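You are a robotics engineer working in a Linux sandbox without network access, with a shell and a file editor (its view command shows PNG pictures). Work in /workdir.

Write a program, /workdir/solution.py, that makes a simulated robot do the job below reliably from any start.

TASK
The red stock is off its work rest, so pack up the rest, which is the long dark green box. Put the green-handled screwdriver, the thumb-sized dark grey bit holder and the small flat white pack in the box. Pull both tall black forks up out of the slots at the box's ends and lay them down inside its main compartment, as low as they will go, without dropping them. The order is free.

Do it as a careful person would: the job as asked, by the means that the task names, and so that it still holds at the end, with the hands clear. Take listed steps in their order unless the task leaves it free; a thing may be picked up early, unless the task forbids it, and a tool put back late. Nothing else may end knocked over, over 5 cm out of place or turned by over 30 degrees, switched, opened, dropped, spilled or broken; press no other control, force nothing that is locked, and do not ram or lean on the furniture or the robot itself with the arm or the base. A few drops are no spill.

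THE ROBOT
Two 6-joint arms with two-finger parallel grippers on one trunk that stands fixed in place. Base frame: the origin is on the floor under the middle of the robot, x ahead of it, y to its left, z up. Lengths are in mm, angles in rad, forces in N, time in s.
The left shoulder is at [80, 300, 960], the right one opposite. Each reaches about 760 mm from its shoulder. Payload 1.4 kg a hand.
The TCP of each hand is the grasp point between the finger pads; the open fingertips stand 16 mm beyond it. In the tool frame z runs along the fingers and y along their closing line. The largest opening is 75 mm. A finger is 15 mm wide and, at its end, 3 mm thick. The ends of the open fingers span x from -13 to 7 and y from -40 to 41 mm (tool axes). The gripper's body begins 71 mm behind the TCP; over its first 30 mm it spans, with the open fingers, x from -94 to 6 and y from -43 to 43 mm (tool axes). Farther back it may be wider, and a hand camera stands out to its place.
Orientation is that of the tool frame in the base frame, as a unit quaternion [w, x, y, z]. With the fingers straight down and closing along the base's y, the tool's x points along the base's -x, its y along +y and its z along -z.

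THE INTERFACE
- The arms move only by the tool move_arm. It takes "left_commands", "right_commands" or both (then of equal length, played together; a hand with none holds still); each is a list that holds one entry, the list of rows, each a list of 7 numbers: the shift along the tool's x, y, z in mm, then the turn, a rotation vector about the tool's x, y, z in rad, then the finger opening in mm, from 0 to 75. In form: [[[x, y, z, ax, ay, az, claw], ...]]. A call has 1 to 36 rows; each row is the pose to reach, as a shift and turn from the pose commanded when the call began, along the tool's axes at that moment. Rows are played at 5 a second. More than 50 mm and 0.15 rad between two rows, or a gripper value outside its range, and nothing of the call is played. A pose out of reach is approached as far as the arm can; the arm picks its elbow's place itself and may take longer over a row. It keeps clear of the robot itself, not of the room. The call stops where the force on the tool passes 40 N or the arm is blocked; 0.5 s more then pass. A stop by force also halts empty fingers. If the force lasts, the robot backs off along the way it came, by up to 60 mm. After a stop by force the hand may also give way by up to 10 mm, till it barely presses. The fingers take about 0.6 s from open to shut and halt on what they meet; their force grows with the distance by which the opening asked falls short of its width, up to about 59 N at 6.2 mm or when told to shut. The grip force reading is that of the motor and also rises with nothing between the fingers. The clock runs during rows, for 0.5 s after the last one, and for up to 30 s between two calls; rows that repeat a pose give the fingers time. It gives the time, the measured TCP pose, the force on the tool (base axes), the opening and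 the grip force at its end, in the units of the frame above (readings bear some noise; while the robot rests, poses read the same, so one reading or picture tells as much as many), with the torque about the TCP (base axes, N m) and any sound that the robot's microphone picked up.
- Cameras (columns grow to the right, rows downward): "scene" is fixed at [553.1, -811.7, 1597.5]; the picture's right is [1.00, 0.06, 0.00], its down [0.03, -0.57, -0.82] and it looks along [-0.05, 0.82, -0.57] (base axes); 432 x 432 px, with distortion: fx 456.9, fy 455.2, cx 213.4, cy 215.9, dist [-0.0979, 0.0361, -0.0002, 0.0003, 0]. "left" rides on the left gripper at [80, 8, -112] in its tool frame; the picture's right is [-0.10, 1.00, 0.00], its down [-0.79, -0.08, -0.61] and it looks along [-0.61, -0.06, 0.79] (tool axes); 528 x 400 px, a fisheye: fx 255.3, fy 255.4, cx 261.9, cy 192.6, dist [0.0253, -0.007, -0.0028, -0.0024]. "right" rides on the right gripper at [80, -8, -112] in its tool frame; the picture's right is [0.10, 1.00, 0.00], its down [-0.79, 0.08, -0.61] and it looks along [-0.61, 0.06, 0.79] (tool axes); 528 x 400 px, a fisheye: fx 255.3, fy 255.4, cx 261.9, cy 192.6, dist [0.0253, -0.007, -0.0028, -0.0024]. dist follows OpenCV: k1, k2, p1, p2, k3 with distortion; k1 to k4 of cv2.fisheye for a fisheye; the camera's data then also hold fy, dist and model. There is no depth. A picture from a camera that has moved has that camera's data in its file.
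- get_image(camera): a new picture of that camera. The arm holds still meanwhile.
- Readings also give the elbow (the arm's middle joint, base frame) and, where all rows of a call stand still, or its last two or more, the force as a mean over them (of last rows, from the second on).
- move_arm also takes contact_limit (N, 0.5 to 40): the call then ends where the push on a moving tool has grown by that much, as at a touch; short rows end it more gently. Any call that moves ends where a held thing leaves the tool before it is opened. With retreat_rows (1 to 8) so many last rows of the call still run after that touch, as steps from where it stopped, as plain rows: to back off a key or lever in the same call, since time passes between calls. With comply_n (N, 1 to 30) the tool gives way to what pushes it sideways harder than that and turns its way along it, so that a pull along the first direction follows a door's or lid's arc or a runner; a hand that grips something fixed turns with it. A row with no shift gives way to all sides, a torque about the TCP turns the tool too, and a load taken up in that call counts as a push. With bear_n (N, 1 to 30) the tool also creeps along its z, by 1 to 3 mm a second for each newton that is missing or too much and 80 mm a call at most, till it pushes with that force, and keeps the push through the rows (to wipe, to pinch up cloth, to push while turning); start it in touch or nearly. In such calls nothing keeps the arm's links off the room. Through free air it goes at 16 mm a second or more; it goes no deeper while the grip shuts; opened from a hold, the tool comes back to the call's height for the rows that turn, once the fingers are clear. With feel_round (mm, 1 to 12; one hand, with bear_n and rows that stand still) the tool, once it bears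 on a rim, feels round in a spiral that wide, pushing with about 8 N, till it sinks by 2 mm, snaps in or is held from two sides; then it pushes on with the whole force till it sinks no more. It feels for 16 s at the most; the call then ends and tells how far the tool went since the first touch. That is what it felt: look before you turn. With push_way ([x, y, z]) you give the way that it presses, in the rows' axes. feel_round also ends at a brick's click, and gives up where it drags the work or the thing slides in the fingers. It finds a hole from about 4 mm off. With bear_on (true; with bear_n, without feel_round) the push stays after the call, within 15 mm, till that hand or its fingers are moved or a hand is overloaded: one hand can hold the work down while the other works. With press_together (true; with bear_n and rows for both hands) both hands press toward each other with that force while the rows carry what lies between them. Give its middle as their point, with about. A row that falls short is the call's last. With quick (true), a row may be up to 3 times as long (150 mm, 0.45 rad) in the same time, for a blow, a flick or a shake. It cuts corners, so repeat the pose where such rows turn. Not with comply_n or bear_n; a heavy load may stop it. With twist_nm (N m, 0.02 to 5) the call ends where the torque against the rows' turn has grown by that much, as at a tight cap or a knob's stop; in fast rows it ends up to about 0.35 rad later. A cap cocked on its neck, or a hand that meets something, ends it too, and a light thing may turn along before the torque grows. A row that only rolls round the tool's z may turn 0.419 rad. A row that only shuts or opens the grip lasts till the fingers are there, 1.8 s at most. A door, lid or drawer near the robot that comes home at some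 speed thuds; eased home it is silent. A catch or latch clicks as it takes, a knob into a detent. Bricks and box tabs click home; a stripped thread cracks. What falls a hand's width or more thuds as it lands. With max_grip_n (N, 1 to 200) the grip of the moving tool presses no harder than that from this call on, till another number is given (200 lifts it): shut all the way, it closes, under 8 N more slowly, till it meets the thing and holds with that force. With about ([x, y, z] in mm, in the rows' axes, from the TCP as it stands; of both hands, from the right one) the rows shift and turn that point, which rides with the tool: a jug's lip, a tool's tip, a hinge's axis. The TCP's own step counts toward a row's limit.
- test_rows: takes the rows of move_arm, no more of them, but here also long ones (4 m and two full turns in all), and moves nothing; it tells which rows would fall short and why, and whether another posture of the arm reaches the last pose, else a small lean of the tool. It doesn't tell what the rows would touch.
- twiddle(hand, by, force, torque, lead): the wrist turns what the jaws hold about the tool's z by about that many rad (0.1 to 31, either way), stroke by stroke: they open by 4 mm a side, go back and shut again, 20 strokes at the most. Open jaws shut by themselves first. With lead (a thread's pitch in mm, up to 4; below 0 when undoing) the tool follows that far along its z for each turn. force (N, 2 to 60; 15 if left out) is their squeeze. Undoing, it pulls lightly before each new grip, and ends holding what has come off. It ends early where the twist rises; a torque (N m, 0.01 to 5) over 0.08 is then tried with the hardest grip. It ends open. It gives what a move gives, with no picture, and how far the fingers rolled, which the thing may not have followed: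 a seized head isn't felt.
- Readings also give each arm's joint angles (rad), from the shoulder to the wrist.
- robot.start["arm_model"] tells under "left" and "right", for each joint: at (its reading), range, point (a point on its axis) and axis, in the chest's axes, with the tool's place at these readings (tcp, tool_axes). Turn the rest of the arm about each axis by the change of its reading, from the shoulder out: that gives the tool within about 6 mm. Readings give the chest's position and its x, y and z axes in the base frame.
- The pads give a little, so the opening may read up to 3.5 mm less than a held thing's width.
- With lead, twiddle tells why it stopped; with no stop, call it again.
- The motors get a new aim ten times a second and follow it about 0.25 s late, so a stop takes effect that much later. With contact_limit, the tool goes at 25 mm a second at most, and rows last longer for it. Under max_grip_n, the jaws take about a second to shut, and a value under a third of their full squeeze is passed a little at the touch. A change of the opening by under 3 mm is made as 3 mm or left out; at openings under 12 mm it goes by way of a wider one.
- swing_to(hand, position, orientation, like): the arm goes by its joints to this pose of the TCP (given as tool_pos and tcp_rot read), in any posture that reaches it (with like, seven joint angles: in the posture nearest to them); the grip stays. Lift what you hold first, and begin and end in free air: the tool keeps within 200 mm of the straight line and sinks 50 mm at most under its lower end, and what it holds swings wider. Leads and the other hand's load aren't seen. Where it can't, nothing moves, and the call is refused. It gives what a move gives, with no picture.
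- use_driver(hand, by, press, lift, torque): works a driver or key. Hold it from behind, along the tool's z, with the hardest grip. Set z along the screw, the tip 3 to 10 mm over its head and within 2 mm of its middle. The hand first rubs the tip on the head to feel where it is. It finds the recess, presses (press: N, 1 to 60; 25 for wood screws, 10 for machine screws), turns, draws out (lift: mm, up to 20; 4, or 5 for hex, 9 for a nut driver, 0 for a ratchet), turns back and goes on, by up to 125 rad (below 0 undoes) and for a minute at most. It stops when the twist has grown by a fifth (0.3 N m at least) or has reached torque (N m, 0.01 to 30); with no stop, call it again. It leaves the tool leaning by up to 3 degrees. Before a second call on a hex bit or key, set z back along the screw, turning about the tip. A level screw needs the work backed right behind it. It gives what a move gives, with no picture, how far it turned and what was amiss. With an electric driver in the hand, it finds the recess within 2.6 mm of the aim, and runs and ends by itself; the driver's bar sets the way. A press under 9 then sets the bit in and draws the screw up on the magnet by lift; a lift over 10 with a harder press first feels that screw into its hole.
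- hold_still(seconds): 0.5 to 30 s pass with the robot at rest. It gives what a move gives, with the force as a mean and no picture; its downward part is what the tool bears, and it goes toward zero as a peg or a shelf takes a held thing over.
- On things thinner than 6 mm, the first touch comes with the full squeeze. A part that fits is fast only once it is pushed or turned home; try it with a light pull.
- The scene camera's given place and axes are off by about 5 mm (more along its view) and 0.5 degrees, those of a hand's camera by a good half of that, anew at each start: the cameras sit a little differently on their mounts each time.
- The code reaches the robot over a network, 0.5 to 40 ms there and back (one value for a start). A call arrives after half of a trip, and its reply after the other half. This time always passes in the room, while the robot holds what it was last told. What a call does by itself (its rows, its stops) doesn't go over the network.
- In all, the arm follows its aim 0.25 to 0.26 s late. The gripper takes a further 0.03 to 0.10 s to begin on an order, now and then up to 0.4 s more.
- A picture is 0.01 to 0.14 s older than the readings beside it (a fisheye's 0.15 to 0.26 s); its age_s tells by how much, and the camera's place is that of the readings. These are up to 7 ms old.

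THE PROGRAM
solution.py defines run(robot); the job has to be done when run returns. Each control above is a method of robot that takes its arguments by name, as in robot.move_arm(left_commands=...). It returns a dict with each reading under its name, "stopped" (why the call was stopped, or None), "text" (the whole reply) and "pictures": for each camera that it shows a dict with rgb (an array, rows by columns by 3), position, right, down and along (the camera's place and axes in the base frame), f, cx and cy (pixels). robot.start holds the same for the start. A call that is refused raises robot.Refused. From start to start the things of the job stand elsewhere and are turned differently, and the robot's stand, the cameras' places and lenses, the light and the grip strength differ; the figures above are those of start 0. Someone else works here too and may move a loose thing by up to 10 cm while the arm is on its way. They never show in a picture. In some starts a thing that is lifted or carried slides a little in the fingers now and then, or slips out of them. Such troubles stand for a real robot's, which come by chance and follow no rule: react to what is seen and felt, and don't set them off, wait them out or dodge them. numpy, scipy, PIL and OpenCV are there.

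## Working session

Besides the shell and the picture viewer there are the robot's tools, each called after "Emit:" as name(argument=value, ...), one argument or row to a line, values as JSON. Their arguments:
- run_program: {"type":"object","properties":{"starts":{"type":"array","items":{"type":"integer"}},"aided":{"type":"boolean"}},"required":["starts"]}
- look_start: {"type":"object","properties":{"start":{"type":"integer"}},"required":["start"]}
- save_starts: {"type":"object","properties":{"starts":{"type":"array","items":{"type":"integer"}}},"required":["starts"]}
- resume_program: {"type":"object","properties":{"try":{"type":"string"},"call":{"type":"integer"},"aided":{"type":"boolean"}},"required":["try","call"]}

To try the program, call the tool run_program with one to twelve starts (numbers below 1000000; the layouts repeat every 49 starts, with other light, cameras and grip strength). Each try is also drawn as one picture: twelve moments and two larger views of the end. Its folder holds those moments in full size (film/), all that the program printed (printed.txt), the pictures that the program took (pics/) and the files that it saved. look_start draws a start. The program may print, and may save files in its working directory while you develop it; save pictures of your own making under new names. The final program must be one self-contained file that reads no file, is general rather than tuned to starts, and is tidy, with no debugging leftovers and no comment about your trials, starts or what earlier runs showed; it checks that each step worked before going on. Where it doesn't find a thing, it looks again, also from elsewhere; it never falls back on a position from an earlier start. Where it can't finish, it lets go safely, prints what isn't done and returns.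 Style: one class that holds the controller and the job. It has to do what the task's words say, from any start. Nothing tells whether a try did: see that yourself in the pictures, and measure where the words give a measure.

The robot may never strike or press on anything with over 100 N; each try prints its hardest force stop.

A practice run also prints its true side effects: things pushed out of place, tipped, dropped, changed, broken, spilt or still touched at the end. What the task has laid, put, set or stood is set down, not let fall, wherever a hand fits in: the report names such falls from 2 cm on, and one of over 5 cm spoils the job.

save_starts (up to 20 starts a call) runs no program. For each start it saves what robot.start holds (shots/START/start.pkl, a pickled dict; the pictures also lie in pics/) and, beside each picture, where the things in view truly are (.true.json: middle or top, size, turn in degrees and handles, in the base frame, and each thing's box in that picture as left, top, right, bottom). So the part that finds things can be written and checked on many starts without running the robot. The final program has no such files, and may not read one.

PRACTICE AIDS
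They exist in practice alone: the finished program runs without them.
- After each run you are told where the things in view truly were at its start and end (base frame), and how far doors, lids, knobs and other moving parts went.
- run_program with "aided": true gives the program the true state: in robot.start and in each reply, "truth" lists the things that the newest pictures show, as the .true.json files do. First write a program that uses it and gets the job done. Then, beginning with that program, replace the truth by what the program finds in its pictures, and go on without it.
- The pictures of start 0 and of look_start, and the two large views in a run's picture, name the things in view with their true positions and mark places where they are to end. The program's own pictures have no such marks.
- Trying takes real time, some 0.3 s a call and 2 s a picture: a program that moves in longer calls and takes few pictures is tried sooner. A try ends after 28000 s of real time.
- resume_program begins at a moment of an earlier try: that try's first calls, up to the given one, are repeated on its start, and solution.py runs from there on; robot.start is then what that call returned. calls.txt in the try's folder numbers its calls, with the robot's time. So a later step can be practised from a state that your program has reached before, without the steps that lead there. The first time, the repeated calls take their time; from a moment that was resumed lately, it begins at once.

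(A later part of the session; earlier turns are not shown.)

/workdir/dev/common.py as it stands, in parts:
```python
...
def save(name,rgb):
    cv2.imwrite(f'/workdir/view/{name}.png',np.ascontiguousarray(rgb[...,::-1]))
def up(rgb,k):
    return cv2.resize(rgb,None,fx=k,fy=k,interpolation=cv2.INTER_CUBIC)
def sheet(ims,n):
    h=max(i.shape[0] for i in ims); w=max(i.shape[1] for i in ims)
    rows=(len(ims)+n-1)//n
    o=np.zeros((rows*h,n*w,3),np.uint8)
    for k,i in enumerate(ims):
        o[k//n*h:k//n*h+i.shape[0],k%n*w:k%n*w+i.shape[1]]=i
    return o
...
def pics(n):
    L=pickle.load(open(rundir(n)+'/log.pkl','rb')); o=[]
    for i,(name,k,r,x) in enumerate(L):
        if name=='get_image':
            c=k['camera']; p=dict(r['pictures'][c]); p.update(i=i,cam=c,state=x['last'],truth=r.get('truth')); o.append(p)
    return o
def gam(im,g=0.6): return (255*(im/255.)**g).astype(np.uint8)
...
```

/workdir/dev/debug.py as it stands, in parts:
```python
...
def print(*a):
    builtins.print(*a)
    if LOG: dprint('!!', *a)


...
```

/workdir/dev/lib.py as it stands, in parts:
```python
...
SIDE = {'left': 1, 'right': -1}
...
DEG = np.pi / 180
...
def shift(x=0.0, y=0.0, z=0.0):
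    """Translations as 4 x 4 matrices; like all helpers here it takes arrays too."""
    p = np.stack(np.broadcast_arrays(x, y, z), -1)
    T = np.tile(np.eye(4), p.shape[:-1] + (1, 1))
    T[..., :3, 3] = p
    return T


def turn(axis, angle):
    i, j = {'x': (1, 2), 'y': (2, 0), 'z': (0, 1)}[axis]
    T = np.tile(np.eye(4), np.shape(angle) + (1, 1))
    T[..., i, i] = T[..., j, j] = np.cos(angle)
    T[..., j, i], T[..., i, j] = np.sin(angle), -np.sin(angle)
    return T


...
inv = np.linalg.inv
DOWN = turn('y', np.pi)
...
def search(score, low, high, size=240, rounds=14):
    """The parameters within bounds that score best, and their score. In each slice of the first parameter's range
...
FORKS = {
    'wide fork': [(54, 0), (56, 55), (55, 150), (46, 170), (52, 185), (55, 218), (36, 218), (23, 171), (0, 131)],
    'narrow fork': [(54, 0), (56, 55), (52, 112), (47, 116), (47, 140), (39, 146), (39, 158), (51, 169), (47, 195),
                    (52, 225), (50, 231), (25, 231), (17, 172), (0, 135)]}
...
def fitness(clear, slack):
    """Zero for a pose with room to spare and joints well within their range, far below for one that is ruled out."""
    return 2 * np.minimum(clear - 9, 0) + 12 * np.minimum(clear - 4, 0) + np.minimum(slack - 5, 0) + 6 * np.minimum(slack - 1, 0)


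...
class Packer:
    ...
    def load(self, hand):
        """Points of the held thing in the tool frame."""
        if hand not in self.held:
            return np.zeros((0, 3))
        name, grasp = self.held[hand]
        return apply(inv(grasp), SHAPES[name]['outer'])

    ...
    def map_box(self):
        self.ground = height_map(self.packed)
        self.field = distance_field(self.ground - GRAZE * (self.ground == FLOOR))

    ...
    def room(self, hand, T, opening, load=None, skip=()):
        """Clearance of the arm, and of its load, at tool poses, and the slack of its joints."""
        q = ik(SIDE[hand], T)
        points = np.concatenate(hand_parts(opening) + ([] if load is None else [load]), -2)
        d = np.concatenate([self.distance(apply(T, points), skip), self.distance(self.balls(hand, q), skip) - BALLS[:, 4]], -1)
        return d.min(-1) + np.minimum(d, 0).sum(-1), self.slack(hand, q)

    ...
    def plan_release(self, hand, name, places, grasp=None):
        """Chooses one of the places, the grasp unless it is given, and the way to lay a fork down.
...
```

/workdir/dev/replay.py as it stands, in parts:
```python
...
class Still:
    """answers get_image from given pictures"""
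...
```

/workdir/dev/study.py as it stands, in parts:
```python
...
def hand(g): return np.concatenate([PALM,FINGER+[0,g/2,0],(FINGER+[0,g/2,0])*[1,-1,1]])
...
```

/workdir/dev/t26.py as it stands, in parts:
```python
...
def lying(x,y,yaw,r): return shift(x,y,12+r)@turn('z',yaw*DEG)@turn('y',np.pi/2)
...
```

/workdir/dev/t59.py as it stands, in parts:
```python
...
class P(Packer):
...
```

```bash
cd /workdir; cat /tmp/t59.txt; grep -h "release\|!!" runs/018_start11[456]/debug.txt | cut -c1-200
```

```text
slide 0 box [680. 110.]
    costs [array([ 73.,  74.,  73.,  77.,  77.,  88., 121.]), array([ 80.,  78.,  78.,  78.,  78.,  94., 115.])]
    wide l c [  20. -110.   53.] az    0 pitch  17 roll   0 top  98 value  -85 excess  12
    wide r c [  20. -100.   55.] az  180 pitch -13 roll  -4 top  95 value  -87 excess   9
    costs [array([105., 104., 104., 105., 106., 109., 124.]), array([110., 108., 108., 108., 108., 108., 115.])]
    narr l c [   0. -115.   78.] az    0 pitch  17 roll   0 top 127 value -112 excess   8
    narr r c [ 30. -85.  87.] az  180 pitch -16 roll   0 top 127 value -118 excess  10
slide 0 box [630. -40.]
    costs [array([ 73.,  74.,  73.,  77.,  77.,  88., 121.]), array([ 80.,  78.,  78.,  78.,  78.,  94., 115.])]
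    wide l c [  20. -110.   53.] az    0 pitch  17 roll   0 top  98 value  -86 excess  14
    wide r c [   0. -115.   50.] az   -8 pitch  15 roll   0 top  93 value  -82 excess  10
    costs [array([104., 101., 102., 102., 103., 105., 127.]), array([106., 105., 105., 105., 104., 107., 118.])]
    narr l c [  30. -105.   79.] az    8 pitch  15 roll  -4 top 128 value -112 excess  11
    narr r c [ -10. -120.   75.] az   -8 pitch  15 roll   0 top 121 value -110 excess   9
slide 0 box [680. -90.]
    costs [array([ 73.,  74.,  73.,  77.,  77.,  88., 121.]), array([ 80.,  78.,  78.,  78.,  78.,  94., 115.])]
    wide l c [ -20. -110.   50.] az    4 pitch  15 roll   0 top  93 value -234 excess 161
    wide r c [  20. -110.   53.] az    0 pitch  17 roll   0 top  98 value  -85 excess  13
    costs [array([105., 104., 104., 105., 106., 109., 124.]), array([110., 108., 108., 108., 108., 108., 115.])]
    narr l c [ -10. -115.   78.] az    0 pitch  17 roll   0 top 127 value -162 excess  58
    narr r c [   0. -115.   78.] az    0 pitch  17 roll   0 top 127 value -112 excess   8
slide 0 box [680. 160.]
    costs [array([ 73.,  74.,  73.,  77.,  77.,  88., 121.]), array([ 80.,  78.,  78.,  78.,  78.,  94., 115.])]
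    wide l c [  20. -110.   53.] az    0 pitch  17 roll   0 top  98 value  -85 excess  12
    wide r c [  20. -100.   55.] az  180 pitch -13 roll  -4 top  95 value  -94 excess  16
    costs [array([105., 104., 104., 105., 106., 109., 124.]), array([110., 108., 108., 108., 108., 108., 115.])]
    narr l c [   0. -115.   78.] az    0 pitch  17 roll   0 top 127 value -112 excess   8
    narr r c [ 30. -85.  87.] az  180 pitch -16 roll   0 top 127 value -119 excess  11
slide 0 box [630.  60.]
    costs [array([ 73.,  74.,  73.,  77.,  77.,  88., 121.]), array([ 80.,  78.,  78.,  78.,  78.,  94., 115.])]
    wide l c [ -20. -110.   50.] az    4 pitch  15 roll   0 top  93 value  -83 excess  10
    wide r c [  20. -110.   53.] az    0 pitch  17 roll   0 top  98 value  -85 excess  13
    costs [array([102., 100., 101., 102., 102., 106., 125.]), array([106., 104., 104., 104., 104., 104., 118.])]
    narr l c [ -10. -115.   76.] az    0 pitch  15 roll   0 top 122 value -110 excess  10
    narr r c [   0. -115.   76.] az    0 pitch  15 roll   0 top 122 value -110 excess  10
slide 0 box [630. 110.]
    costs [array([ 73.,  74.,  73.,  77.,  77.,  88., 121.]), array([ 80.,  78.,  78.,  78.,  78.,  94., 115.])]
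    wide l c [   0. -115.   50.] az   -8 pitch  15 roll   0 top  93 value  -82 excess  10
    wide r c [  20. -110.   53.] az    0 pitch  17 roll   0 top  98 value  -85 excess  13
    costs [array([104., 101., 102., 102., 103., 105., 127.]), array([106., 105., 105., 105., 104., 107., 118.])]
    narr l c [  30. -105.   79.] az    8 pitch  15 roll  -4 top 128 value -111 excess  10
    narr r c [ -10. -120.   75.] az   -8 pitch  15 roll   0 top 121 value -110 excess   9
slide 0 box [680.  10.]
    costs [array([ 73.,  74.,  73.,  77.,  77.,  88., 121.]), array([ 80.,  78.,  78.,  78.,  78.,  94., 115.])]
    wide l c [  20. -110.   53.] az    0 pitch  17 roll   0 top  98 value  -90 excess  17
    wide r c [  20. -100.   55.] az  180 pitch -13 roll  -4 top  95 value  -85 excess   7
    costs [array([105., 104., 104., 105., 104., 106., 125.]), array([108., 108., 107., 107., 106., 106., 120.])]
    narr l c [ 10. -90.  86.] az  172 pitch -13 roll   0 top 122 value -114 excess   7
    narr r c [  10. -115.   80.] az   -8 pitch  14 roll   0 top 123 value -112 excess   8
slide 20 box [680. 110.]
    costs [array([ 73.,  71.,  71.,  72.,  76.,  88., 121.]), array([ 78.,  77.,  76.,  75.,  76.,  90., 116.])]
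    wide l c [  20. -110.   52.] az    0 pitch  17 roll   0 top  98 value  -83 excess  12
    wide r c [  20. -100.   55.] az  180 pitch -15 roll   0 top  93 value  -86 excess  11
    costs [array([105., 104., 104., 105., 106., 108., 123.]), array([110., 108., 108., 108., 108., 108., 115.])]
    narr l c [   0. -115.   78.] az    0 pitch  17 roll   0 top 127 value -111 excess   8
    narr r c [ 10. -85.  86.] az  180 pitch -16 roll   0 top 127 value -118 excess   9
slide 20 box [630. -40.]
    costs [array([ 73.,  71.,  71.,  72.,  76.,  88., 121.]), array([ 78.,  77.,  76.,  75.,  76.,  90., 116.])]
    wide l c [  20. -110.   52.] az    0 pitch  17 roll   0 top  98 value  -83 excess  12
    wide r c [  10. -110.   50.] az   -4 pitch  15 roll   0 top  93 value  -80 excess   9
    costs [array([102., 100., 100., 102., 101., 106., 124.]), array([105., 104., 104., 104., 103., 104., 118.])]
    narr l c [  20. -110.   76.] az   -4 pitch  15 roll   0 top 122 value -112 excess  11
    narr r c [ -10. -115.   76.] az    0 pitch  15 roll   0 top 122 value -108 excess   8
slide 20 box [680. -90.]
    costs [array([ 73.,  71.,  71.,  72.,  76.,  88., 121.]), array([ 78.,  77.,  76.,  75.,  76.,  90., 116.])]
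    wide l c [ -20. -110.   49.] az    8 pitch  14 roll   0 top  89 value -220 excess 149
    wide r c [  10. -110.   50.] az   -4 pitch  15 roll   0 top  93 value  -81 excess   9
    costs [array([102., 100., 100., 102., 101., 106., 124.]), array([105., 104., 104., 104., 103., 104., 118.])]
    narr l c [ -10. -115.   76.] az    0 pitch  15 roll   0 top 122 value -167 excess  67
    narr r c [ -10. -115.   76.] az    0 pitch  15 roll   0 top 122 value -108 excess   8
slide 20 box [680. 160.]
    costs [array([ 73.,  71.,  71.,  72.,  76.,  88., 121.]), array([ 78.,  77.,  76.,  75.,  76.,  90., 116.])]
    wide l c [  10. -110.   50.] az   -4 pitch  15 roll   0 top  93 value  -81 excess  10
    wide r c [  20. -100.   55.] az  180 pitch -15 roll   0 top  93 value  -95 excess  20
    costs [array([102., 100., 100., 102., 101., 106., 124.]), array([105., 104., 104., 104., 103., 104., 118.])]
    narr l c [ -10. -115.   76.] az    0 pitch  15 roll   0 top 122 value -108 excess   8
    narr r c [ 20. -90.  82.] az  176 pitch -15 roll   0 top 120 value -112 excess  10
slide 20 box [630.  60.]
    costs [array([ 73.,  71.,  71.,  72.,  76.,  88., 121.]), array([ 78.,  77.,  76.,  75.,  76.,  90., 116.])]
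    wide l c [  10. -110.   50.] az   -4 pitch  15 roll   0 top  93 value  -80 excess   9
    wide r c [  10. -110.   50.] az   -4 pitch  15 roll   0 top  93 value  -81 excess   9
    costs [array([102., 100., 100., 102., 101., 106., 124.]), array([105., 104., 104., 104., 103., 104., 118.])]
    narr l c [ -10. -115.   76.] az    0 pitch  15 roll   0 top 122 value -108 excess   8
    narr r c [   0. -115.   75.] az   -4 pitch  15 roll   0 top 121 value -109 excess   8
slide 20 box [630. 110.]
    costs [array([ 73.,  71.,  71.,  72.,  76.,  88., 121.]), array([ 78.,  77.,  76.,  75.,  76.,  90., 116.])]
    wide l c [   0. -115.   49.] az    0 pitch  14 roll   0 top  88 value  -80 excess   8
    wide r c [  20. -110.   52.] az    0 pitch  17 roll   0 top  98 value  -84 excess  13
    costs [array([ 99.,  97.,  97.,  99.,  99., 101., 125.]), array([102., 101., 101., 101., 101., 101., 111.])]
    narr l c [ -20. -110.   76.] az    0 pitch  14 roll   0 top 119 value -107 excess  10
    narr r c [   0. -115.   75.] az    0 pitch  14 roll   0 top 117 value -108 excess  10
slide 20 box [680.  10.]
    costs [array([ 73.,  71.,  71.,  72.,  76.,  88., 121.]), array([ 78.,  77.,  76.,  75.,  76.,  90., 116.])]
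    wide l c [  20. -110.   52.] az    0 pitch  17 roll   0 top  98 value  -88 excess  16
    wide r c [  10. -100.   55.] az  180 pitch -15 roll   0 top  93 value  -84 excess   9
    costs [array([103., 102., 102., 103., 103., 106., 121.]), array([107., 106., 106., 106., 106., 106., 111.])]
    narr l c [-10. -85.  85.] az  180 pitch -15 roll   0 top 123 value -113 excess   7
    narr r c [   0. -115.   77.] az    0 pitch  15 roll   0 top 123 value -110 excess   9
   # release wide fork left 1.0 -84.95084689165174 [  4.2 140.6  36.7  19.8  24.5   4.   -3.9  20.4   0.6] [[  20.  -110.    53.4]]
   # release wide fork left -1.0 -123.39561494142954 [  6.9 117.1  40.6   2.1  19.9   4.   -8.5   7.2  -1.9] [[ 40.  -70.   90.9]]
   # release wide fork left 1.0 -84.83570611401251 [ 4.4 92.1 38.7 42.9 24.7  4.   3.4 17.1 -5.2] [[  20.  -110.    53.4]]
   # release wide fork left -1.0 -647.8875321162617 [  6.4 160.   40.1  45.   26.    4.   -0.5  -1.2  -5. ] [[ 40.  -70.   90.9]]
   # release narrow fork right 1.0 -230.02302178345423 [  0.3 121.3  42.   -0.6  19.5  19.3  -4.5   4.3   6.4] [[ -20. -110.   80.]]
   # release narrow fork right -1.0 -120.5836569433213 [ 5.6 97.2 32.6 14.1 24.4  5.4 -6.5  6.3  6.7] [[ 30.  -85.   87.4]]
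   # release narrow fork right 1.0 -462.84930503036753 [ 1.1 48.1 24.9  3.2 22.1  4.  17.8 -3.5 14.1] [[ -10.  -115.    78.6]]
   # release narrow fork right -1.0 -120.85891970443551 [  5.8 134.2  23.9  39.6  24.8   5.3  -7.7   7.6   2.8] [[ 30.  -85.   87.4]]
!! All is packed.
!! screwdriver: it is not to be seen on the bench
   # release wide fork left 1.0 -85.32841489187543 [  4.7 141.4  33.9  17.9  27.3   4.  -12.3  19.5   4.4] [[  20.  -110.    53.3]]
   # release wide fork left -1.0 -266.6480858912032 [  6.5 126.5  42.   -6.5  17.2   4.   -2.7   2.8  -9.7] [[ 40.  -70.   90.9]]
   # release wide fork left 1.0 -85.16819460396941 [  4.6 160.   31.7  33.2  25.4   4.  -11.   21.    4. ] [[  20.  -110.    53.3]]
   # release wide fork left -1.0 -1831.7915222421204 [ 6.9 62.7 41.5 13.4 19.3  4.  -0.  -0.2 -0. ] [[ 40.  -70.   90.9]]
   # release narrow fork right 1.0 -131.67909059638964 [  1.5 104.5  32.8   6.5  23.2  14.3  -8.1  11.8  22.9] [[ -10.  -115.    78.6]]
   # release narrow fork right -1.0 -120.07670406240757 [ 5.5 93.5 34.6 17.2 24.8  5.7 -7.3  5.6  5.8] [[ 30.  -85.   87.4]]
   # release narrow fork right 1.0 -316.7334169347544 [  1.8 127.3  41.6  36.9  15.2   6.1  20.4  22.9  21.9] [[ -10.  -115.    78.6]]
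   # release narrow fork right -1.0 -119.9536984716117 [  3.5 121.1  25.3  33.   26.5   4.   -7.9  15.2  10.9] [[ 10.  -85.   87.4]]
!! All is packed.
!! screwdriver: it is not to be seen on the bench
!! pack: the hand does not get to it
   # release wide fork left 1.0 -85.27702519813373 [  4.8 140.6  33.5  18.5  26.8   4.  -13.4  20.1   5.5] [[  20.  -110.    53.2]]
   # release wide fork left -1.0 -404.86261926203485 [  6.6 123.1  42.   -2.5  20.5   4.  -11.6   3.2 -22. ] [[ 40.  -70.   90.8]]
   # release wide fork left 1.0 -85.25227343985617 [  4.4 123.7  29.6   5.7  25.7   4.  -14.9  21.4   3.5] [[  20.  -110.    53.2]]
   # release wide fork left -1.0 -1427.2892085600154 [  6.9 122.   40.4 -10.2  20.7   4.   -0.   -0.    0. ] [[ 40.  -70.   90.8]]
   # release narrow fork right 1.0 -141.41773767124144 [  1.3 116.7  37.9   3.   23.3  15.9  14.3  16.6  22.5] [[ -10.  -115.    78.4]]
   # release narrow fork right -1.0 -118.32139890242367 [ 5.5 94.6 34.7 15.3 25.   6.4 -6.2  5.7  5.4] [[ 30.  -85.   87.3]]
   # release narrow fork right 1.0 -303.62641901122913 [ 1.5 49.6 32.  15.9 18.4  4.2 21.5 22.7 22.9] [[ -10.  -115.    78.4]]
   # release narrow fork right -1.0 -118.25471559834926 [  5.8 143.9  28.   45.   24.5   6.3  -7.3   7.1   4.1] [[ 30.  -85.   87.3]]
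!! All is packed.
```

View /workdir/runs/018_start115/film.png

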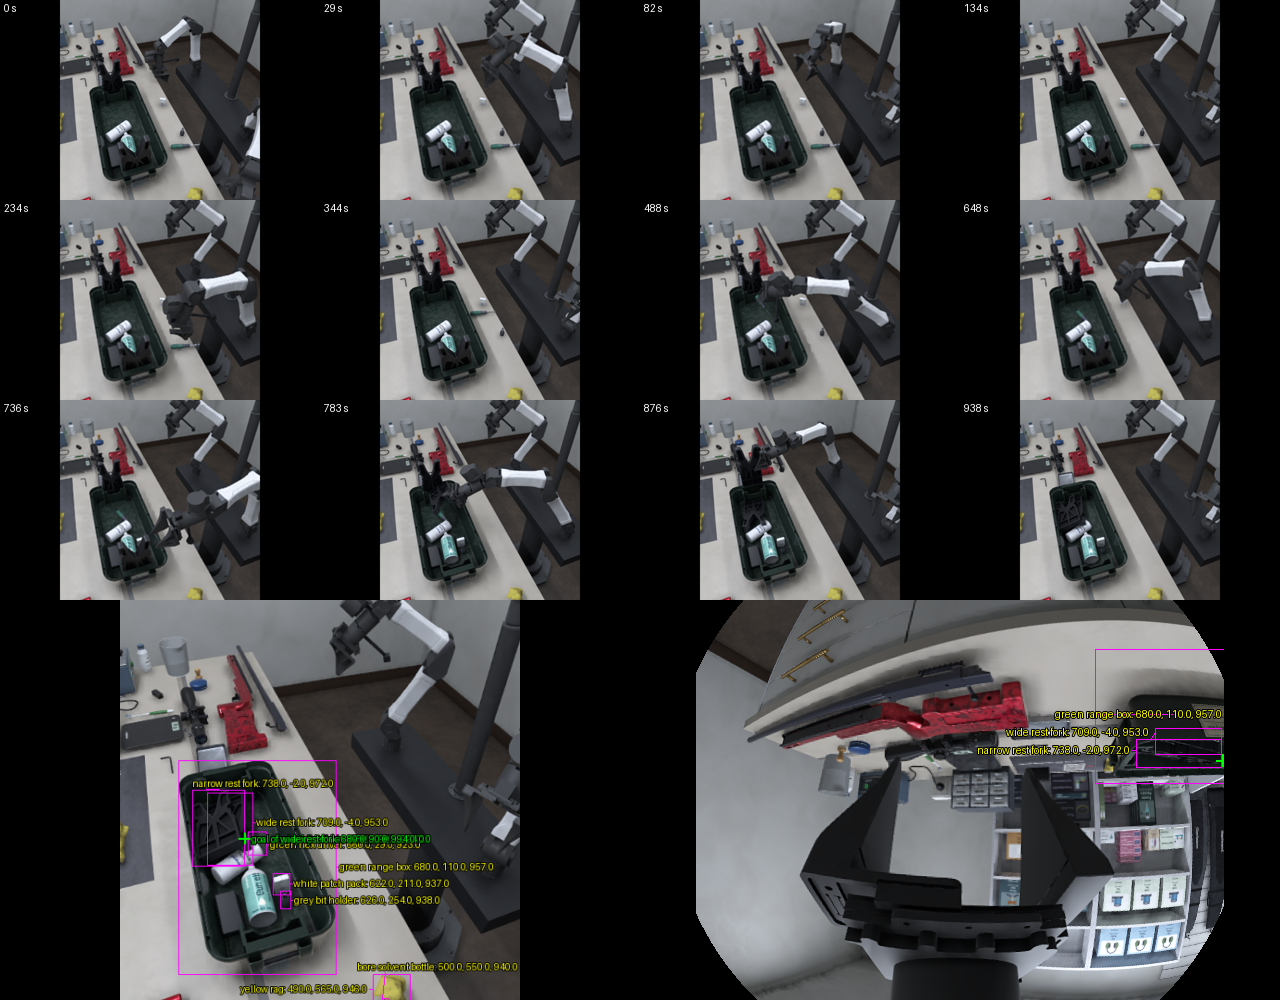

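```bash
cd /workdir; python -c "
import cv2
im=cv2.imread('runs/018_start115/film.png')
cv2.imwrite('view/a.png',cv2.resize(im[825:850,240:500],None,fx=6,fy=6,interpolation=cv2.INTER_CUBIC))
"; ls runs/018_start115/film; cat start0/pics/000_scene.json | head -c 1500; grep -o '"[a-z_]*goal[a-z_]*"[^]]*]' shots/0/pics/000_scene.true.json | head; python -c "
import json;d=json.load(open('shots/0/pics/000_scene.true.json'));print(d.keys());
for t in d['things']:
  if 'fork' in t['name'] or 'box' in t['name'] or 'driver' in t['name']: print(t)
print({k:v for k,v in d.items() if k!='things'})"
```

```text
00_0s.png
01_29s.png
02_82s.png
03_134s.png
04_234s.png
05_344s.png
06_488s.png
07_648s.png
08_736s.png
09_783s.png
10_876s.png
11_938s.png
{"position": [553.1, -811.7, 1597.5], "right": [0.9984, 0.0559, 0.0], "down": [0.0317, -0.5657, -0.824], "along": [-0.0461, 0.8227, -0.5666], "f": 456.9, "cx": 213.4, "cy": 215.9, "fy": 455.2, "dist": [-0.0979, 0.0361, -0.0002, 0.0003, 0], "model": "radial", "age_s": 0.065}dict_keys(['time_s', 'things'])
{'name': 'green hex driver', 'centre': [371.0, 136.0, 911.0], 'size': [25.0, 25.0, 142.0], 'yaw': -90.0, 'tilt': 92, 'foot_top_z': [894.0, 928.0], 'box': [138, 222, 191, 234]}
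{'name': 'green range box', 'centre': [630.0, -40.0, 957.0], 'size': [619.0, 266.0, 115.0], 'yaw': -90.0, 'tilt': 0, 'foot_top_z': [900.0, 1015.0], 'box': [197, 171, 358, 385]}
{'name': 'narrow rest fork', 'centre': [628.0, -300.0, 1065.0], 'size': [25.0, 112.0, 231.0], 'yaw': -90.0, 'tilt': 0, 'foot_top_z': [950.0, 1181.0], 'box': [241, 249, 325, 344]}
{'name': 'wide rest fork', 'centre': [628.0, 213.0, 1059.0], 'size': [25.0, 112.0, 218.0], 'yaw': -90.0, 'tilt': 0, 'foot_top_z': [950.0, 1168.0], 'box': [244, 120, 294, 194]}
{'time_s': 0.0}
```

View /workdir/view/a.png

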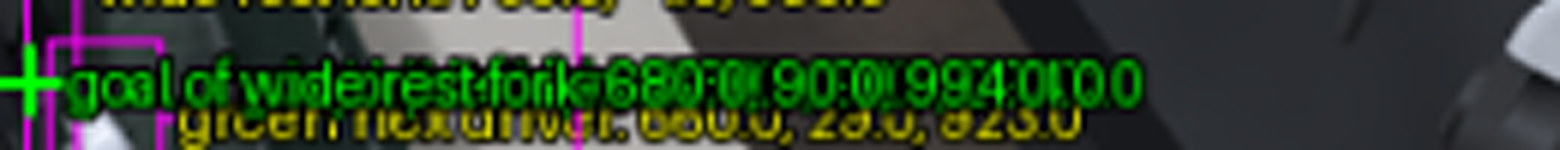

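```bash
cd /workdir; python -c "
import cv2,numpy as np,glob
ims=[]
fs=['start0/pics/000_scene.png','start0/pics/000_left.png','start0/pics/000_right.png']+['runs/018_start%d/film.png'%n for n in (114,117,119,120,121,125)]
for f in fs:
    im=cv2.imread(f); g=(im[...,1]>200)&(im[...,0]<60)&(im[...,2]<60)
    if 'film' in f: g[:600]=0; g[:,640:]=0
    ys,xs=np.nonzero(g)
    if len(ys)<30: print(f,'none'); continue
    y=int(np.median(ys)); x=xs.min()
    c=im[max(y-12,0):y+12,x:x+290]; c=np.pad(c,((0,24-c.shape[0]),(0,290-c.shape[1]),(0,0)))
    ims.append(cv2.resize(c,None,fx=5,fy=5,interpolation=cv2.INTER_CUBIC)); print(f)
cv2.imwrite('view/a.png',np.vstack(ims))
"
```

```text
start0/pics/000_scene.png
start0/pics/000_left.png
start0/pics/000_right.png
runs/018_start114/film.png
runs/018_start117/film.png
runs/018_start119/film.png
runs/018_start120/film.png
runs/018_start121/film.png
runs/018_start125/film.png
```

View /workdir/view/a.png

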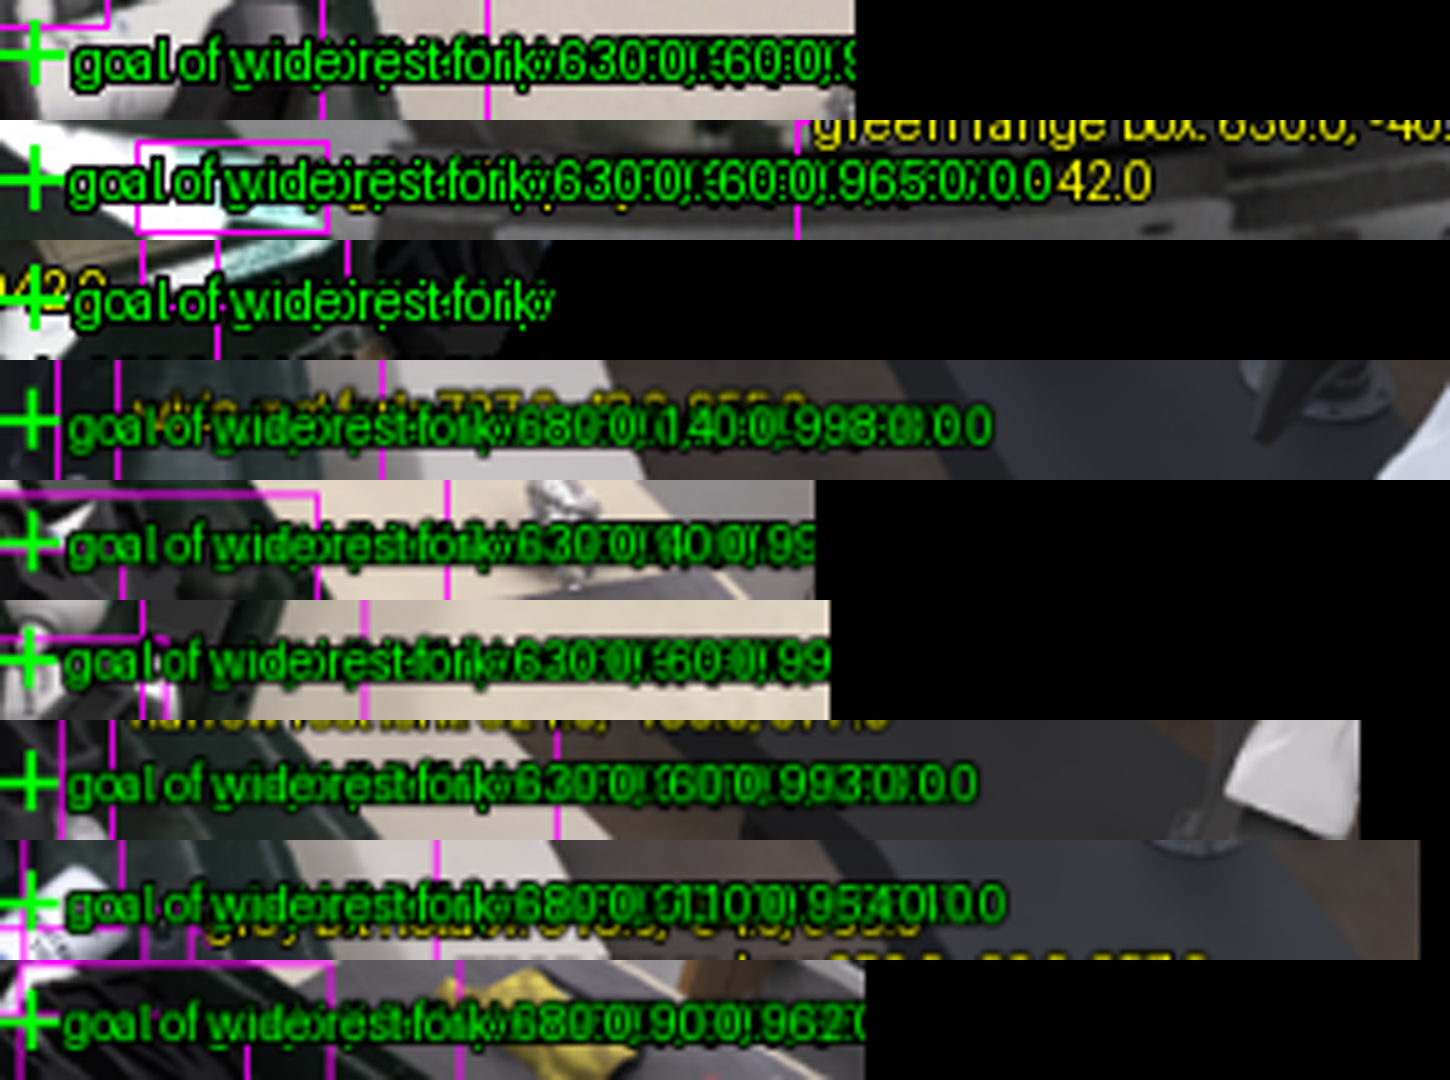

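```bash
cd /workdir; cat dev/replay.py; cd dev; python -c "
from replay import *
Q=[q for q in pics('17:104') if q['cam']!='scene']
print([(q['i'],q['cam']) for q in Q[:16]])
save('a',sheet([up(gam(Q[k]['rgb'],.55),2)[:640,130:930] for k in (5,6,12,13)],2))
for t in [q for q in Q if q['truth']][6]['truth']:
    if any(k in t['name'] for k in ('can','jag','button')): print(t)
"
```

```text
import time
from common import *
from lib import *
np.set_printoptions(precision=1,suppress=True,linewidth=200)
class Still:
    """answers get_image from given pictures"""
    def __init__(s,start): s.start=start; s.pics=start['pictures']
    def hold_still(s,**k): return {}
    def get_image(s,camera): return dict(pictures={camera:s.pics[camera]})
def viewof(p,pic):
    p.state=pic['state']; p.robot.pics={pic['cam']:pic}; return p.look(pic['cam'])
def show(p):
    for c,w in p.error.items(): print('  ',c,w[:6]/DEG,'mount',w[6:9],w[9:]/DEG)
def twist(T): return to_twist(T)*[1,1,1,1/DEG,1/DEG,1/DEG]
def overlay(p,v,pose,edges,k=2,im=None,col=(255,0,0),g=.6):
    im=up(gam(v['rgb'],g),k) if im is None else im
    px,out,seen=silhouette(v,inv(p.eyes([v])[0])@pose,edges)
    for u in ((px[seen]+.5)*k-.5): cv2.circle(im,tuple(np.round(u).astype(int).tolist()),k//2,col,-1)
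    return im
def tint(v):
    im=gam(v['rgb']).copy(); im[v['mask']==0,0]=160; return im
[(9, 'left'), (12, 'left'), (15, 'left'), (18, 'left'), (21, 'left'), (24, 'left'), (28, 'left'), (32, 'right'), (35, 'right'), (38, 'right'), (41, 'right'), (44, 'right'), (47, 'right'), (50, 'right'), (55, 'right'), (58, 'right')]
{'name': 'oil spray button', 'centre': [630.0, 96.0, 942.0], 'moves': 'slides', 'axis': [0.05, 1.0, 0.0], 'now': -0.0, 'shut_open': [0.0, 3.0]}
{'name': 'white degreaser can', 'centre': [648.0, 57.0, 938.0], 'size': [52.0, 52.0, 104.0], 'yaw': -64.0, 'tilt': 90, 'foot_top_z': [902.0, 973.0]}
{'name': 'gun oil spray can', 'centre': [634.0, 176.0, 942.0], 'size': [61.0, 61.0, 138.0], 'yaw': -3.0, 'tilt': 90, 'foot_top_z': [907.0, 977.0]}
{'name': 'flat black jag case', 'centre': [706.0, 191.0, 923.0], 'size': [110.0, 50.0, 22.0], 'yaw': -90.0, 'tilt': 0, 'foot_top_z': [912.0, 934.0]}
```

View /workdir/view/a.png

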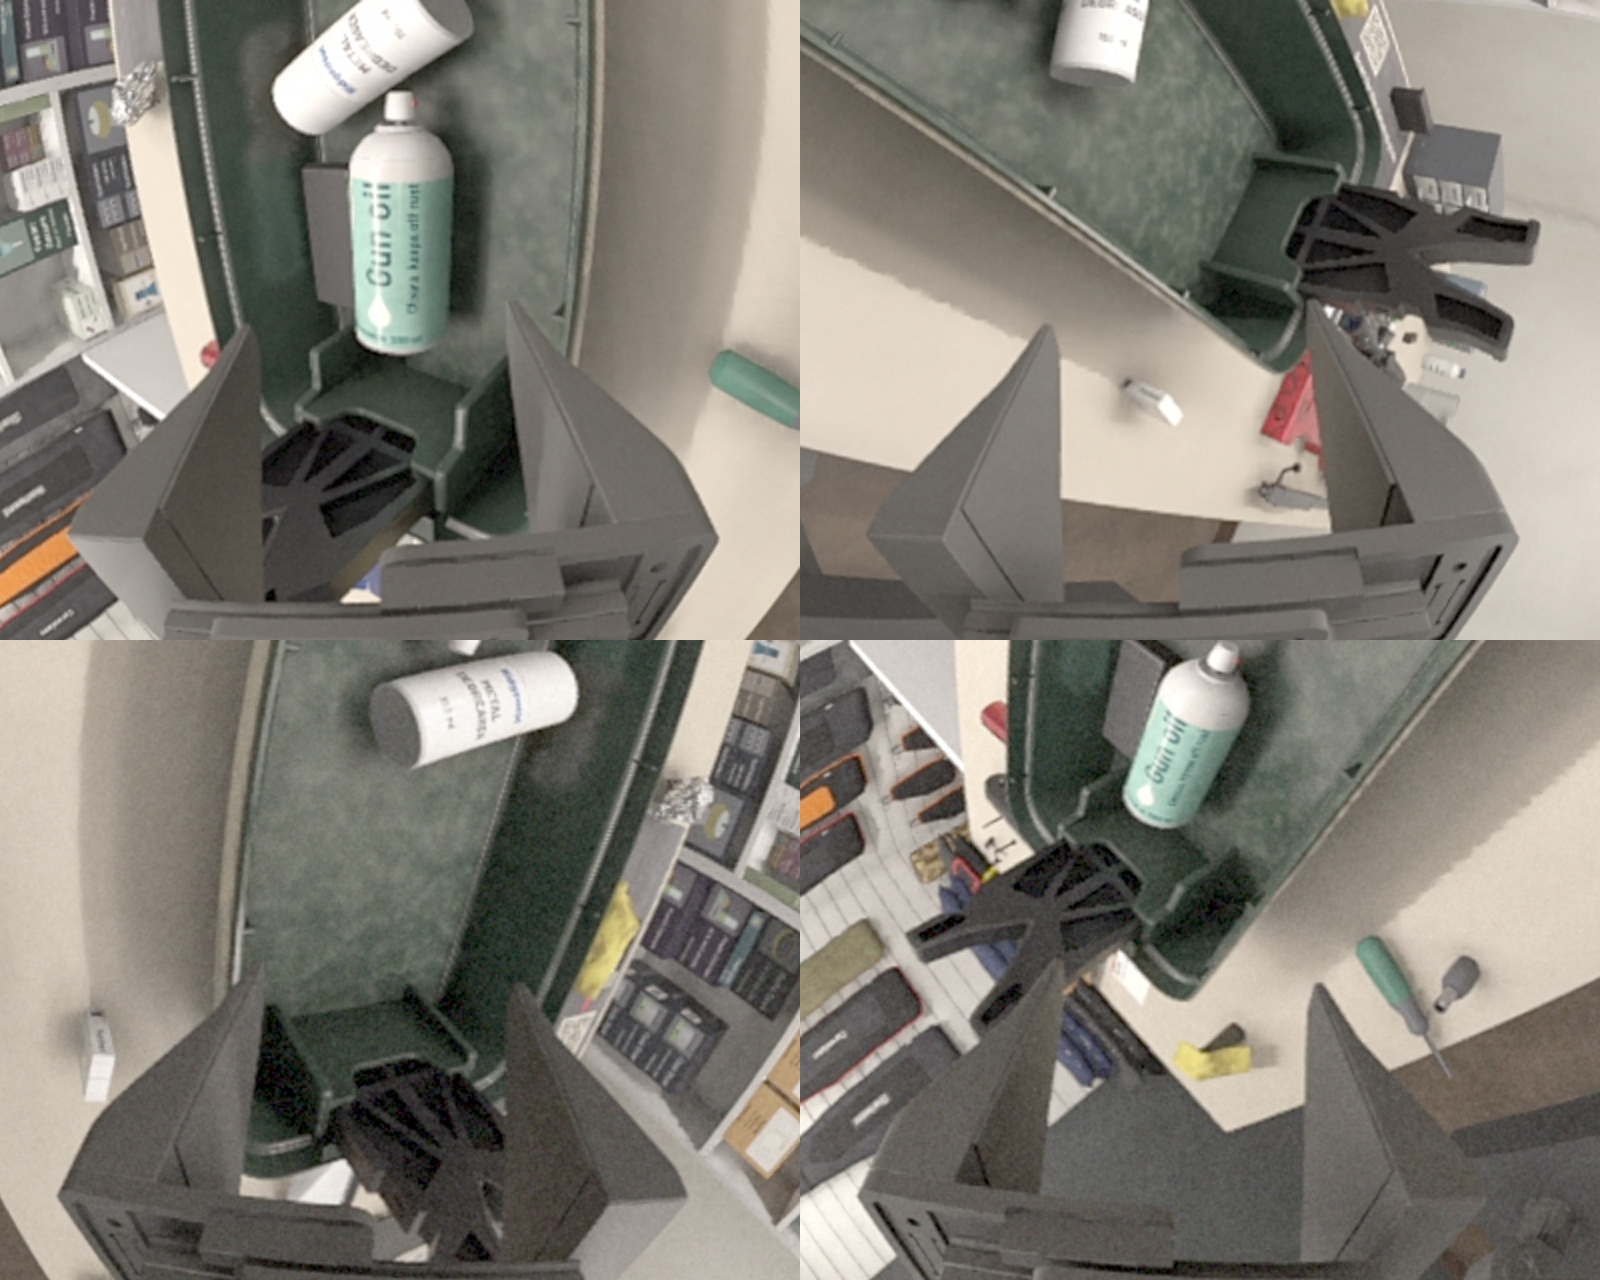

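```bash
cd /workdir; pkill -f t59.py; cat > dev/t60.py <<'EOF'
"""can the cans be gripped?"""
from t59 import *
def plan(p,hand,name,target):
    pose=p.packed[name]; keep=dict(p.packed); del p.packed[name]; p.map_box()
    lo,hi={'degreaser':(-50,40),'oil can':(-55,35)}[name]
    def grasps(X):
        along,about,lean,depth,flip=X[:,1],X[:,2],X[:,3],X[:,4],np.floor(X[:,0])
        level=np.arctan2(pose[1,2],pose[0,2])
        tool=turn('z',level+np.pi*flip)@turn('x',about)@turn('y',-lean)@DOWN
        return shift(z=along)@inv(shift(*-pose[:3,3])@pose)@tool@shift(3,0,-depth)
    def score(X):
        G=grasps(X)
        v=fitness(*p.room(hand,p.box@np.array([pose@G,target@G]),75.)).min(0)
        return v-0.03*abs(X[:,1])-0.3*X[:,4]
    X,v=search(score,[0,lo,-1,-1.1,0],[1.99,hi,1,1.1,8],240,30)
    G=grasps(X[None])[0]; c,s=p.room(hand,p.box@np.array([pose@G,target@G]),75.)
    p.packed=keep
    return '%s %s v %4.0f along %3.0f about %3.0f lean %3.0f depth %.0f clear %s slack %s'%(name[:3],hand[0],v,X[1],X[2]/DEG,X[3]/DEG,X[4],c.round(),s.round())
for n in eval(sys.argv[1]):
    d,T=load(n); p=P(Still(d)); p.box=shift(*T['green range box']['centre'][:2],900); print('box',p.box[:2,3])
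    p.packed={'degreaser':lying(24.8,1.6,26,26),'oil can':lying(4,116,-93,30.5)}
    for h in SIDE: print('  ',plan(p,h,'oil can',lying(4,150,-90,30.5)),flush=True)
    p.packed['oil can']=lying(4,150,-90,30.5)
    for h in SIDE: print('  ',plan(p,h,'degreaser',lying(26,31,14,26)),flush=True)
EOF
cd dev; export OMP_NUM_THREADS=1; (python t60.py "[14,0,11,9]" > /tmp/a.txt 2>&1 &) ; python t60.py "[3,4,37]" > /tmp/b.txt 2>&1; sleep 20; cat /tmp/a.txt /tmp/b.txt
```

```text
box [680. 110.]
   oil l v   -4 along  25 about  36 lean  -0 depth 8 clear [9. 9.] slack [5. 9.]
   oil r v -1553 along  35 about  57 lean -18 depth 8 clear [-49. -76.] slack [-50. -58.]
   deg l v -454 along -47 about  29 lean -13 depth 8 clear [-18. -13.] slack [-11. -27.]
   deg r v -740 along -50 about   2 lean  52 depth 8 clear [-25.  -3.] slack [-43. -55.]
box [630. -40.]
   oil l v   -7 along  21 about  39 lean   0 depth 8 clear [7. 7.] slack [ 5. 16.]
   oil r v  -12 along  35 about  39 lean -19 depth 8 clear [5. 5.] slack [4. 4.]
   deg l v -372 along -50 about  41 lean  -4 depth 8 clear [-17. -14.] slack [  3. -13.]
   deg r v  -46 along  40 about  24 lean  57 depth 0 clear [2. 2.] slack [0. 2.]
box [680. -90.]
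   oil l v  -62 along  35 about -49 lean   2 depth 5 clear [1. 0.] slack [ 1. 10.]
   oil r v  -36 along  35 about  45 lean -16 depth 8 clear [3. 3.] slack [10.  2.]
   deg l v -729 along -50 about -31 lean  38 depth 8 clear [-19. -26.] slack [-53. -41.]
   deg r v -346 along  36 about  23 lean  63 depth 8 clear [-14. -19.] slack [-10.   1.]
box [680. 160.]
   oil l v   -3 along  16 about  34 lean  -4 depth 8 clear [9. 9.] slack [5. 6.]
   oil r v -2847 along  35 about  55 lean -24 depth 8 clear [-101. -164.] slack [-59. -67.]
   deg l v -390 along  40 about  -6 lean  61 depth 7 clear [ -9. -23.] slack [-26.  12.]
   deg r v -920 along -50 about  12 lean  51 depth 8 clear [-33. -29.] slack [-54. -62.]
box [630.  60.]
   oil l v   -2 along  25 about  29 lean  -1 depth 5 clear [9. 9.] slack [ 5. 12.]
   oil r v -460 along  35 about -32 lean  57 depth 8 clear [ 2. -5.] slack [-31. -44.]
   deg l v -362 along  40 about  -6 lean  60 depth 6 clear [ -7. -21.] slack [-26.  21.]
   deg r v -322 along   9 about -28 lean -38 depth 8 clear [ 4. -2.] slack [-43. -30.]
box [630. 110.]
   oil l v   -1 along   2 about  26 lean -11 depth 5 clear [9. 9.] slack [ 5. 10.]
   oil r v -940 along  35 about  52 lean  -5 depth 8 clear [-36. -32.] slack [-51. -58.]
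   deg l v -133 along  40 about  -0 lean  58 depth 5 clear [ 4. -5.] slack [-14.  24.]
   deg r v -376 along -18 about -40 lean -29 depth 8 clear [-3. -6.] slack [-37. -30.]
box [680.  10.]
   oil l v  -10 along  11 about  43 lean  -0 depth 8 clear [5. 5.] slack [ 5. 13.]
   oil r v -679 along  35 about  44 lean   2 depth 8 clear [-16. -13.] slack [-54. -60.]
   deg l v -437 along -49 about  44 lean  -4 depth 8 clear [-25. -16.] slack [ -2. -19.]
   deg r v -536 along -45 about  34 lean  51 depth 7 clear [-33. -33.] slack [ 8. 16.]
```

```bash
cd /workdir; cat > dev/t61.py <<'EOF'
"""flat fork plans"""
from t59 import *
class Q(P):
    def note(s,name,*a): s.X=a[4]
def flat(x,y,z,way,pitch=0,yaw=0): return shift(x,y,z)@turn('z',yaw*DEG)@turn('x',pitch*DEG)@turn('x',-way*np.pi/2)@shift(z=-100)
if __name__=='__main__':
  for n in eval(sys.argv[1]):
    d,T=load(n); p=Q(Still(d)); p.box=shift(*T['green range box']['centre'][:2],900); print('box',p.box[:2,3])
    p.packed={'degreaser':lying(19,32,18,26),'oil can':lying(4,150,-90,30.5)}; p.map_box()
    for name,z in (('wide fork',24.5),('narrow fork',49.5)):
      for way in (-1,1):
        for h in SIDE:
            o=''
            for x in (20,36):
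                y=-235+max(FORKS[name],key=lambda c:c[1])[1]-100 if way<0 else -122
                pl=p.plan_release(h,name,[flat(x,y,z,way)[None],np.zeros(1)])
                o+=' | x %d v %5.0f up %3.0f dip %3.0f first %2.0f last %2.0f'%(x,pl['value'],*p.X[[1,3,4,5]])
            print('  ',name[:4],'%2d'%way,h[0],o,flush=True)
      p.packed[name]=flat(36,-117,z,-1); del p.standing[name]; p.map_box()
EOF
cd dev; export OMP_NUM_THREADS=1; (python t61.py "[14,11,9]" > /tmp/a.txt 2>&1 &) ; python t61.py "[0,3,37]" > /tmp/b.txt 2>&1; sleep 10; cat /tmp/a.txt /tmp/b.txt
```

```text
box [680. 110.]
   wide -1 l  | x 20 v  -200 up  79 dip  -3 first 31 last  8 | x 36 v  -241 up  78 dip  -5 first 29 last  4
   wide -1 r  | x 20 v   -26 up  59 dip  18 first 36 last 21 | x 36 v    -9 up  56 dip  14 first 32 last  4
   wide  1 l  | x 20 v   -18 up 130 dip   5 first 36 last 11 | x 36 v    -8 up 125 dip   5 first 32 last  4
   wide  1 r  | x 20 v   -28 up  42 dip  -1 first 34 last 23 | x 36 v   -23 up  40 dip   1 first 31 last 10
   narr -1 l  | x 20 v    -8 up  47 dip -30 first 32 last  4 | x 36 v   -10 up  42 dip -16 first 28 last  6
   narr -1 r  | x 20 v   -16 up  84 dip  12 first 30 last 10 | x 36 v    -9 up  88 dip  14 first 27 last  6
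   narr  1 l  | x 20 v    -9 up 106 dip   8 first 31 last  4 | x 36 v    -9 up 129 dip   3 first 27 last  6
   narr  1 r  | x 20 v   -23 up  80 dip   0 first 28 last 10 | x 36 v   -21 up  80 dip  -0 first 25 last  5
box [680. -90.]
   wide -1 l  | x 20 v -2127 up  72 dip -18 first 29 last  5 | x 36 v -2521 up  72 dip -19 first 30 last  4
   wide -1 r  | x 20 v    -9 up  60 dip  13 first 38 last  4 | x 36 v    -8 up  81 dip  11 first 32 last  4
   wide  1 l  | x 20 v  -463 up 160 dip  -0 first 34 last 12 | x 36 v  -681 up 160 dip  -2 first 30 last  4
   wide  1 r  | x 20 v   -16 up 145 dip -17 first 41 last 11 | x 36 v    -8 up  75 dip  13 first 32 last  4
   narr -1 l  | x 20 v  -349 up  40 dip -30 first 30 last  4 | x 36 v  -431 up  40 dip -30 first 32 last  4
   narr -1 r  | x 20 v    -8 up  86 dip  17 first 29 last  4 | x 36 v    -9 up  89 dip   8 first 27 last  6
   narr  1 l  | x 20 v  -410 up 156 dip  -1 first 28 last 12 | x 36 v  -461 up 160 dip  -3 first 27 last  4
   narr  1 r  | x 20 v    -8 up 118 dip  10 first 29 last  4 | x 36 v    -9 up  84 dip   4 first 27 last  5
box [680. 160.]
   wide -1 l  | x 20 v   -24 up  82 dip   0 first 33 last 14 | x 36 v   -19 up  82 dip  -1 first 31 last  4
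   wide -1 r  | x 20 v   -35 up  80 dip  18 first 34 last 27 | x 36 v   -25 up  93 dip  10 first 31 last 11
   wide  1 l  | x 20 v   -12 up 133 dip   7 first 41 last  4 | x 36 v    -8 up 108 dip   8 first 32 last  4
   wide  1 r  | x 20 v   -98 up  40 dip -10 first 35 last 22 | x 36 v  -192 up  54 dip  -6 first 29 last 17
   narr -1 l  | x 20 v    -8 up 101 dip -30 first 31 last  4 | x 36 v    -9 up  40 dip  -5 first 28 last  5
   narr -1 r  | x 20 v   -22 up  91 dip  14 first 29 last 18 | x 36 v   -12 up  89 dip  14 first 27 last  7
   narr  1 l  | x 20 v    -8 up 103 dip  19 first 30 last  4 | x 36 v    -9 up 100 dip   1 first 27 last  6
   narr  1 r  | x 20 v  -220 up  79 dip  -7 first 26 last 16 | x 36 v  -266 up  79 dip  -5 first 24 last 16
box [630. -40.]
   wide -1 l  | x 20 v  -512 up  78 dip  -2 first 31 last 10 | x 36 v  -882 up  78 dip  -2 first 31 last  4
   wide -1 r  | x 20 v    -9 up  42 dip  22 first 34 last  4 | x 36 v    -8 up  87 dip   6 first 32 last  4
   wide  1 l  | x 20 v   -32 up 145 dip   7 first 33 last 20 | x 36 v   -68 up 158 dip  10 first 34 last 18
   wide  1 r  | x 20 v    -9 up 127 dip  -2 first 37 last  4 | x 36 v    -8 up  83 dip  18 first 32 last  4
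   narr -1 l  | x 20 v    -9 up  45 dip -29 first 32 last  4 | x 36 v   -11 up  45 dip -24 first 28 last  7
   narr -1 r  | x 20 v    -8 up  93 dip  16 first 29 last  4 | x 36 v    -9 up  95 dip   8 first 27 last  6
   narr  1 l  | x 20 v   -16 up 130 dip  18 first 30 last 12 | x 36 v   -15 up 131 dip  12 first 27 last  7
   narr  1 r  | x 20 v    -8 up 110 dip  12 first 29 last  4 | x 36 v    -9 up  85 dip   5 first 27 last  5
box [630.  60.]
   wide -1 l  | x 20 v  -103 up  79 dip  -3 first 32 last  5 | x 36 v  -124 up  78 dip  -4 first 30 last  4
   wide -1 r  | x 20 v    -9 up  40 dip  22 first 34 last  4 | x 36 v    -8 up 102 dip  -3 first 32 last  4
   wide  1 l  | x 20 v    -9 up 126 dip   8 first 37 last  4 | x 36 v    -8 up  98 dip  12 first 32 last  4
   wide  1 r  | x 20 v   -16 up 148 dip -20 first 41 last 11 | x 36 v    -8 up  95 dip   2 first 32 last  4
   narr -1 l  | x 20 v    -8 up 102 dip -30 first 31 last  4 | x 36 v    -9 up  40 dip -14 first 27 last  6
   narr -1 r  | x 20 v    -8 up  94 dip  16 first 29 last  4 | x 36 v    -9 up  87 dip   6 first 27 last  6
   narr  1 l  | x 20 v    -8 up 134 dip   9 first 29 last  4 | x 36 v    -9 up 108 dip   1 first 27 last  6
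   narr  1 r  | x 20 v    -8 up  84 dip   2 first 31 last  4 | x 36 v    -9 up  83 dip   4 first 27 last  5
box [680.  10.]
   wide -1 l  | x 20 v  -481 up  77 dip  -1 first 29 last 23 | x 36 v  -737 up  78 dip  -4 first 31 last  4
   wide -1 r  | x 20 v   -10 up  40 dip  14 first 39 last  4 | x 36 v    -8 up  44 dip  11 first 32 last  4
   wide  1 l  | x 20 v   -55 up 148 dip   9 first 33 last 22 | x 36 v  -146 up 160 dip   6 first 31 last  9
   wide  1 r  | x 20 v   -23 up  40 dip   4 first 35 last 18 | x 36 v    -9 up  40 dip  12 first 33 last  4
   narr -1 l  | x 20 v   -14 up  40 dip -29 first 31 last  9 | x 36 v   -12 up  45 dip -30 first 27 last  8
   narr -1 r  | x 20 v    -8 up 101 dip  11 first 30 last  4 | x 36 v    -9 up  83 dip   6 first 27 last  5
   narr  1 l  | x 20 v   -26 up 151 dip  11 first 29 last 13 | x 36 v   -28 up 160 dip  16 first 28 last  8
   narr  1 r  | x 20 v    -9 up  93 dip   2 first 30 last  4 | x 36 v    -9 up  84 dip  12 first 27 last  5
```

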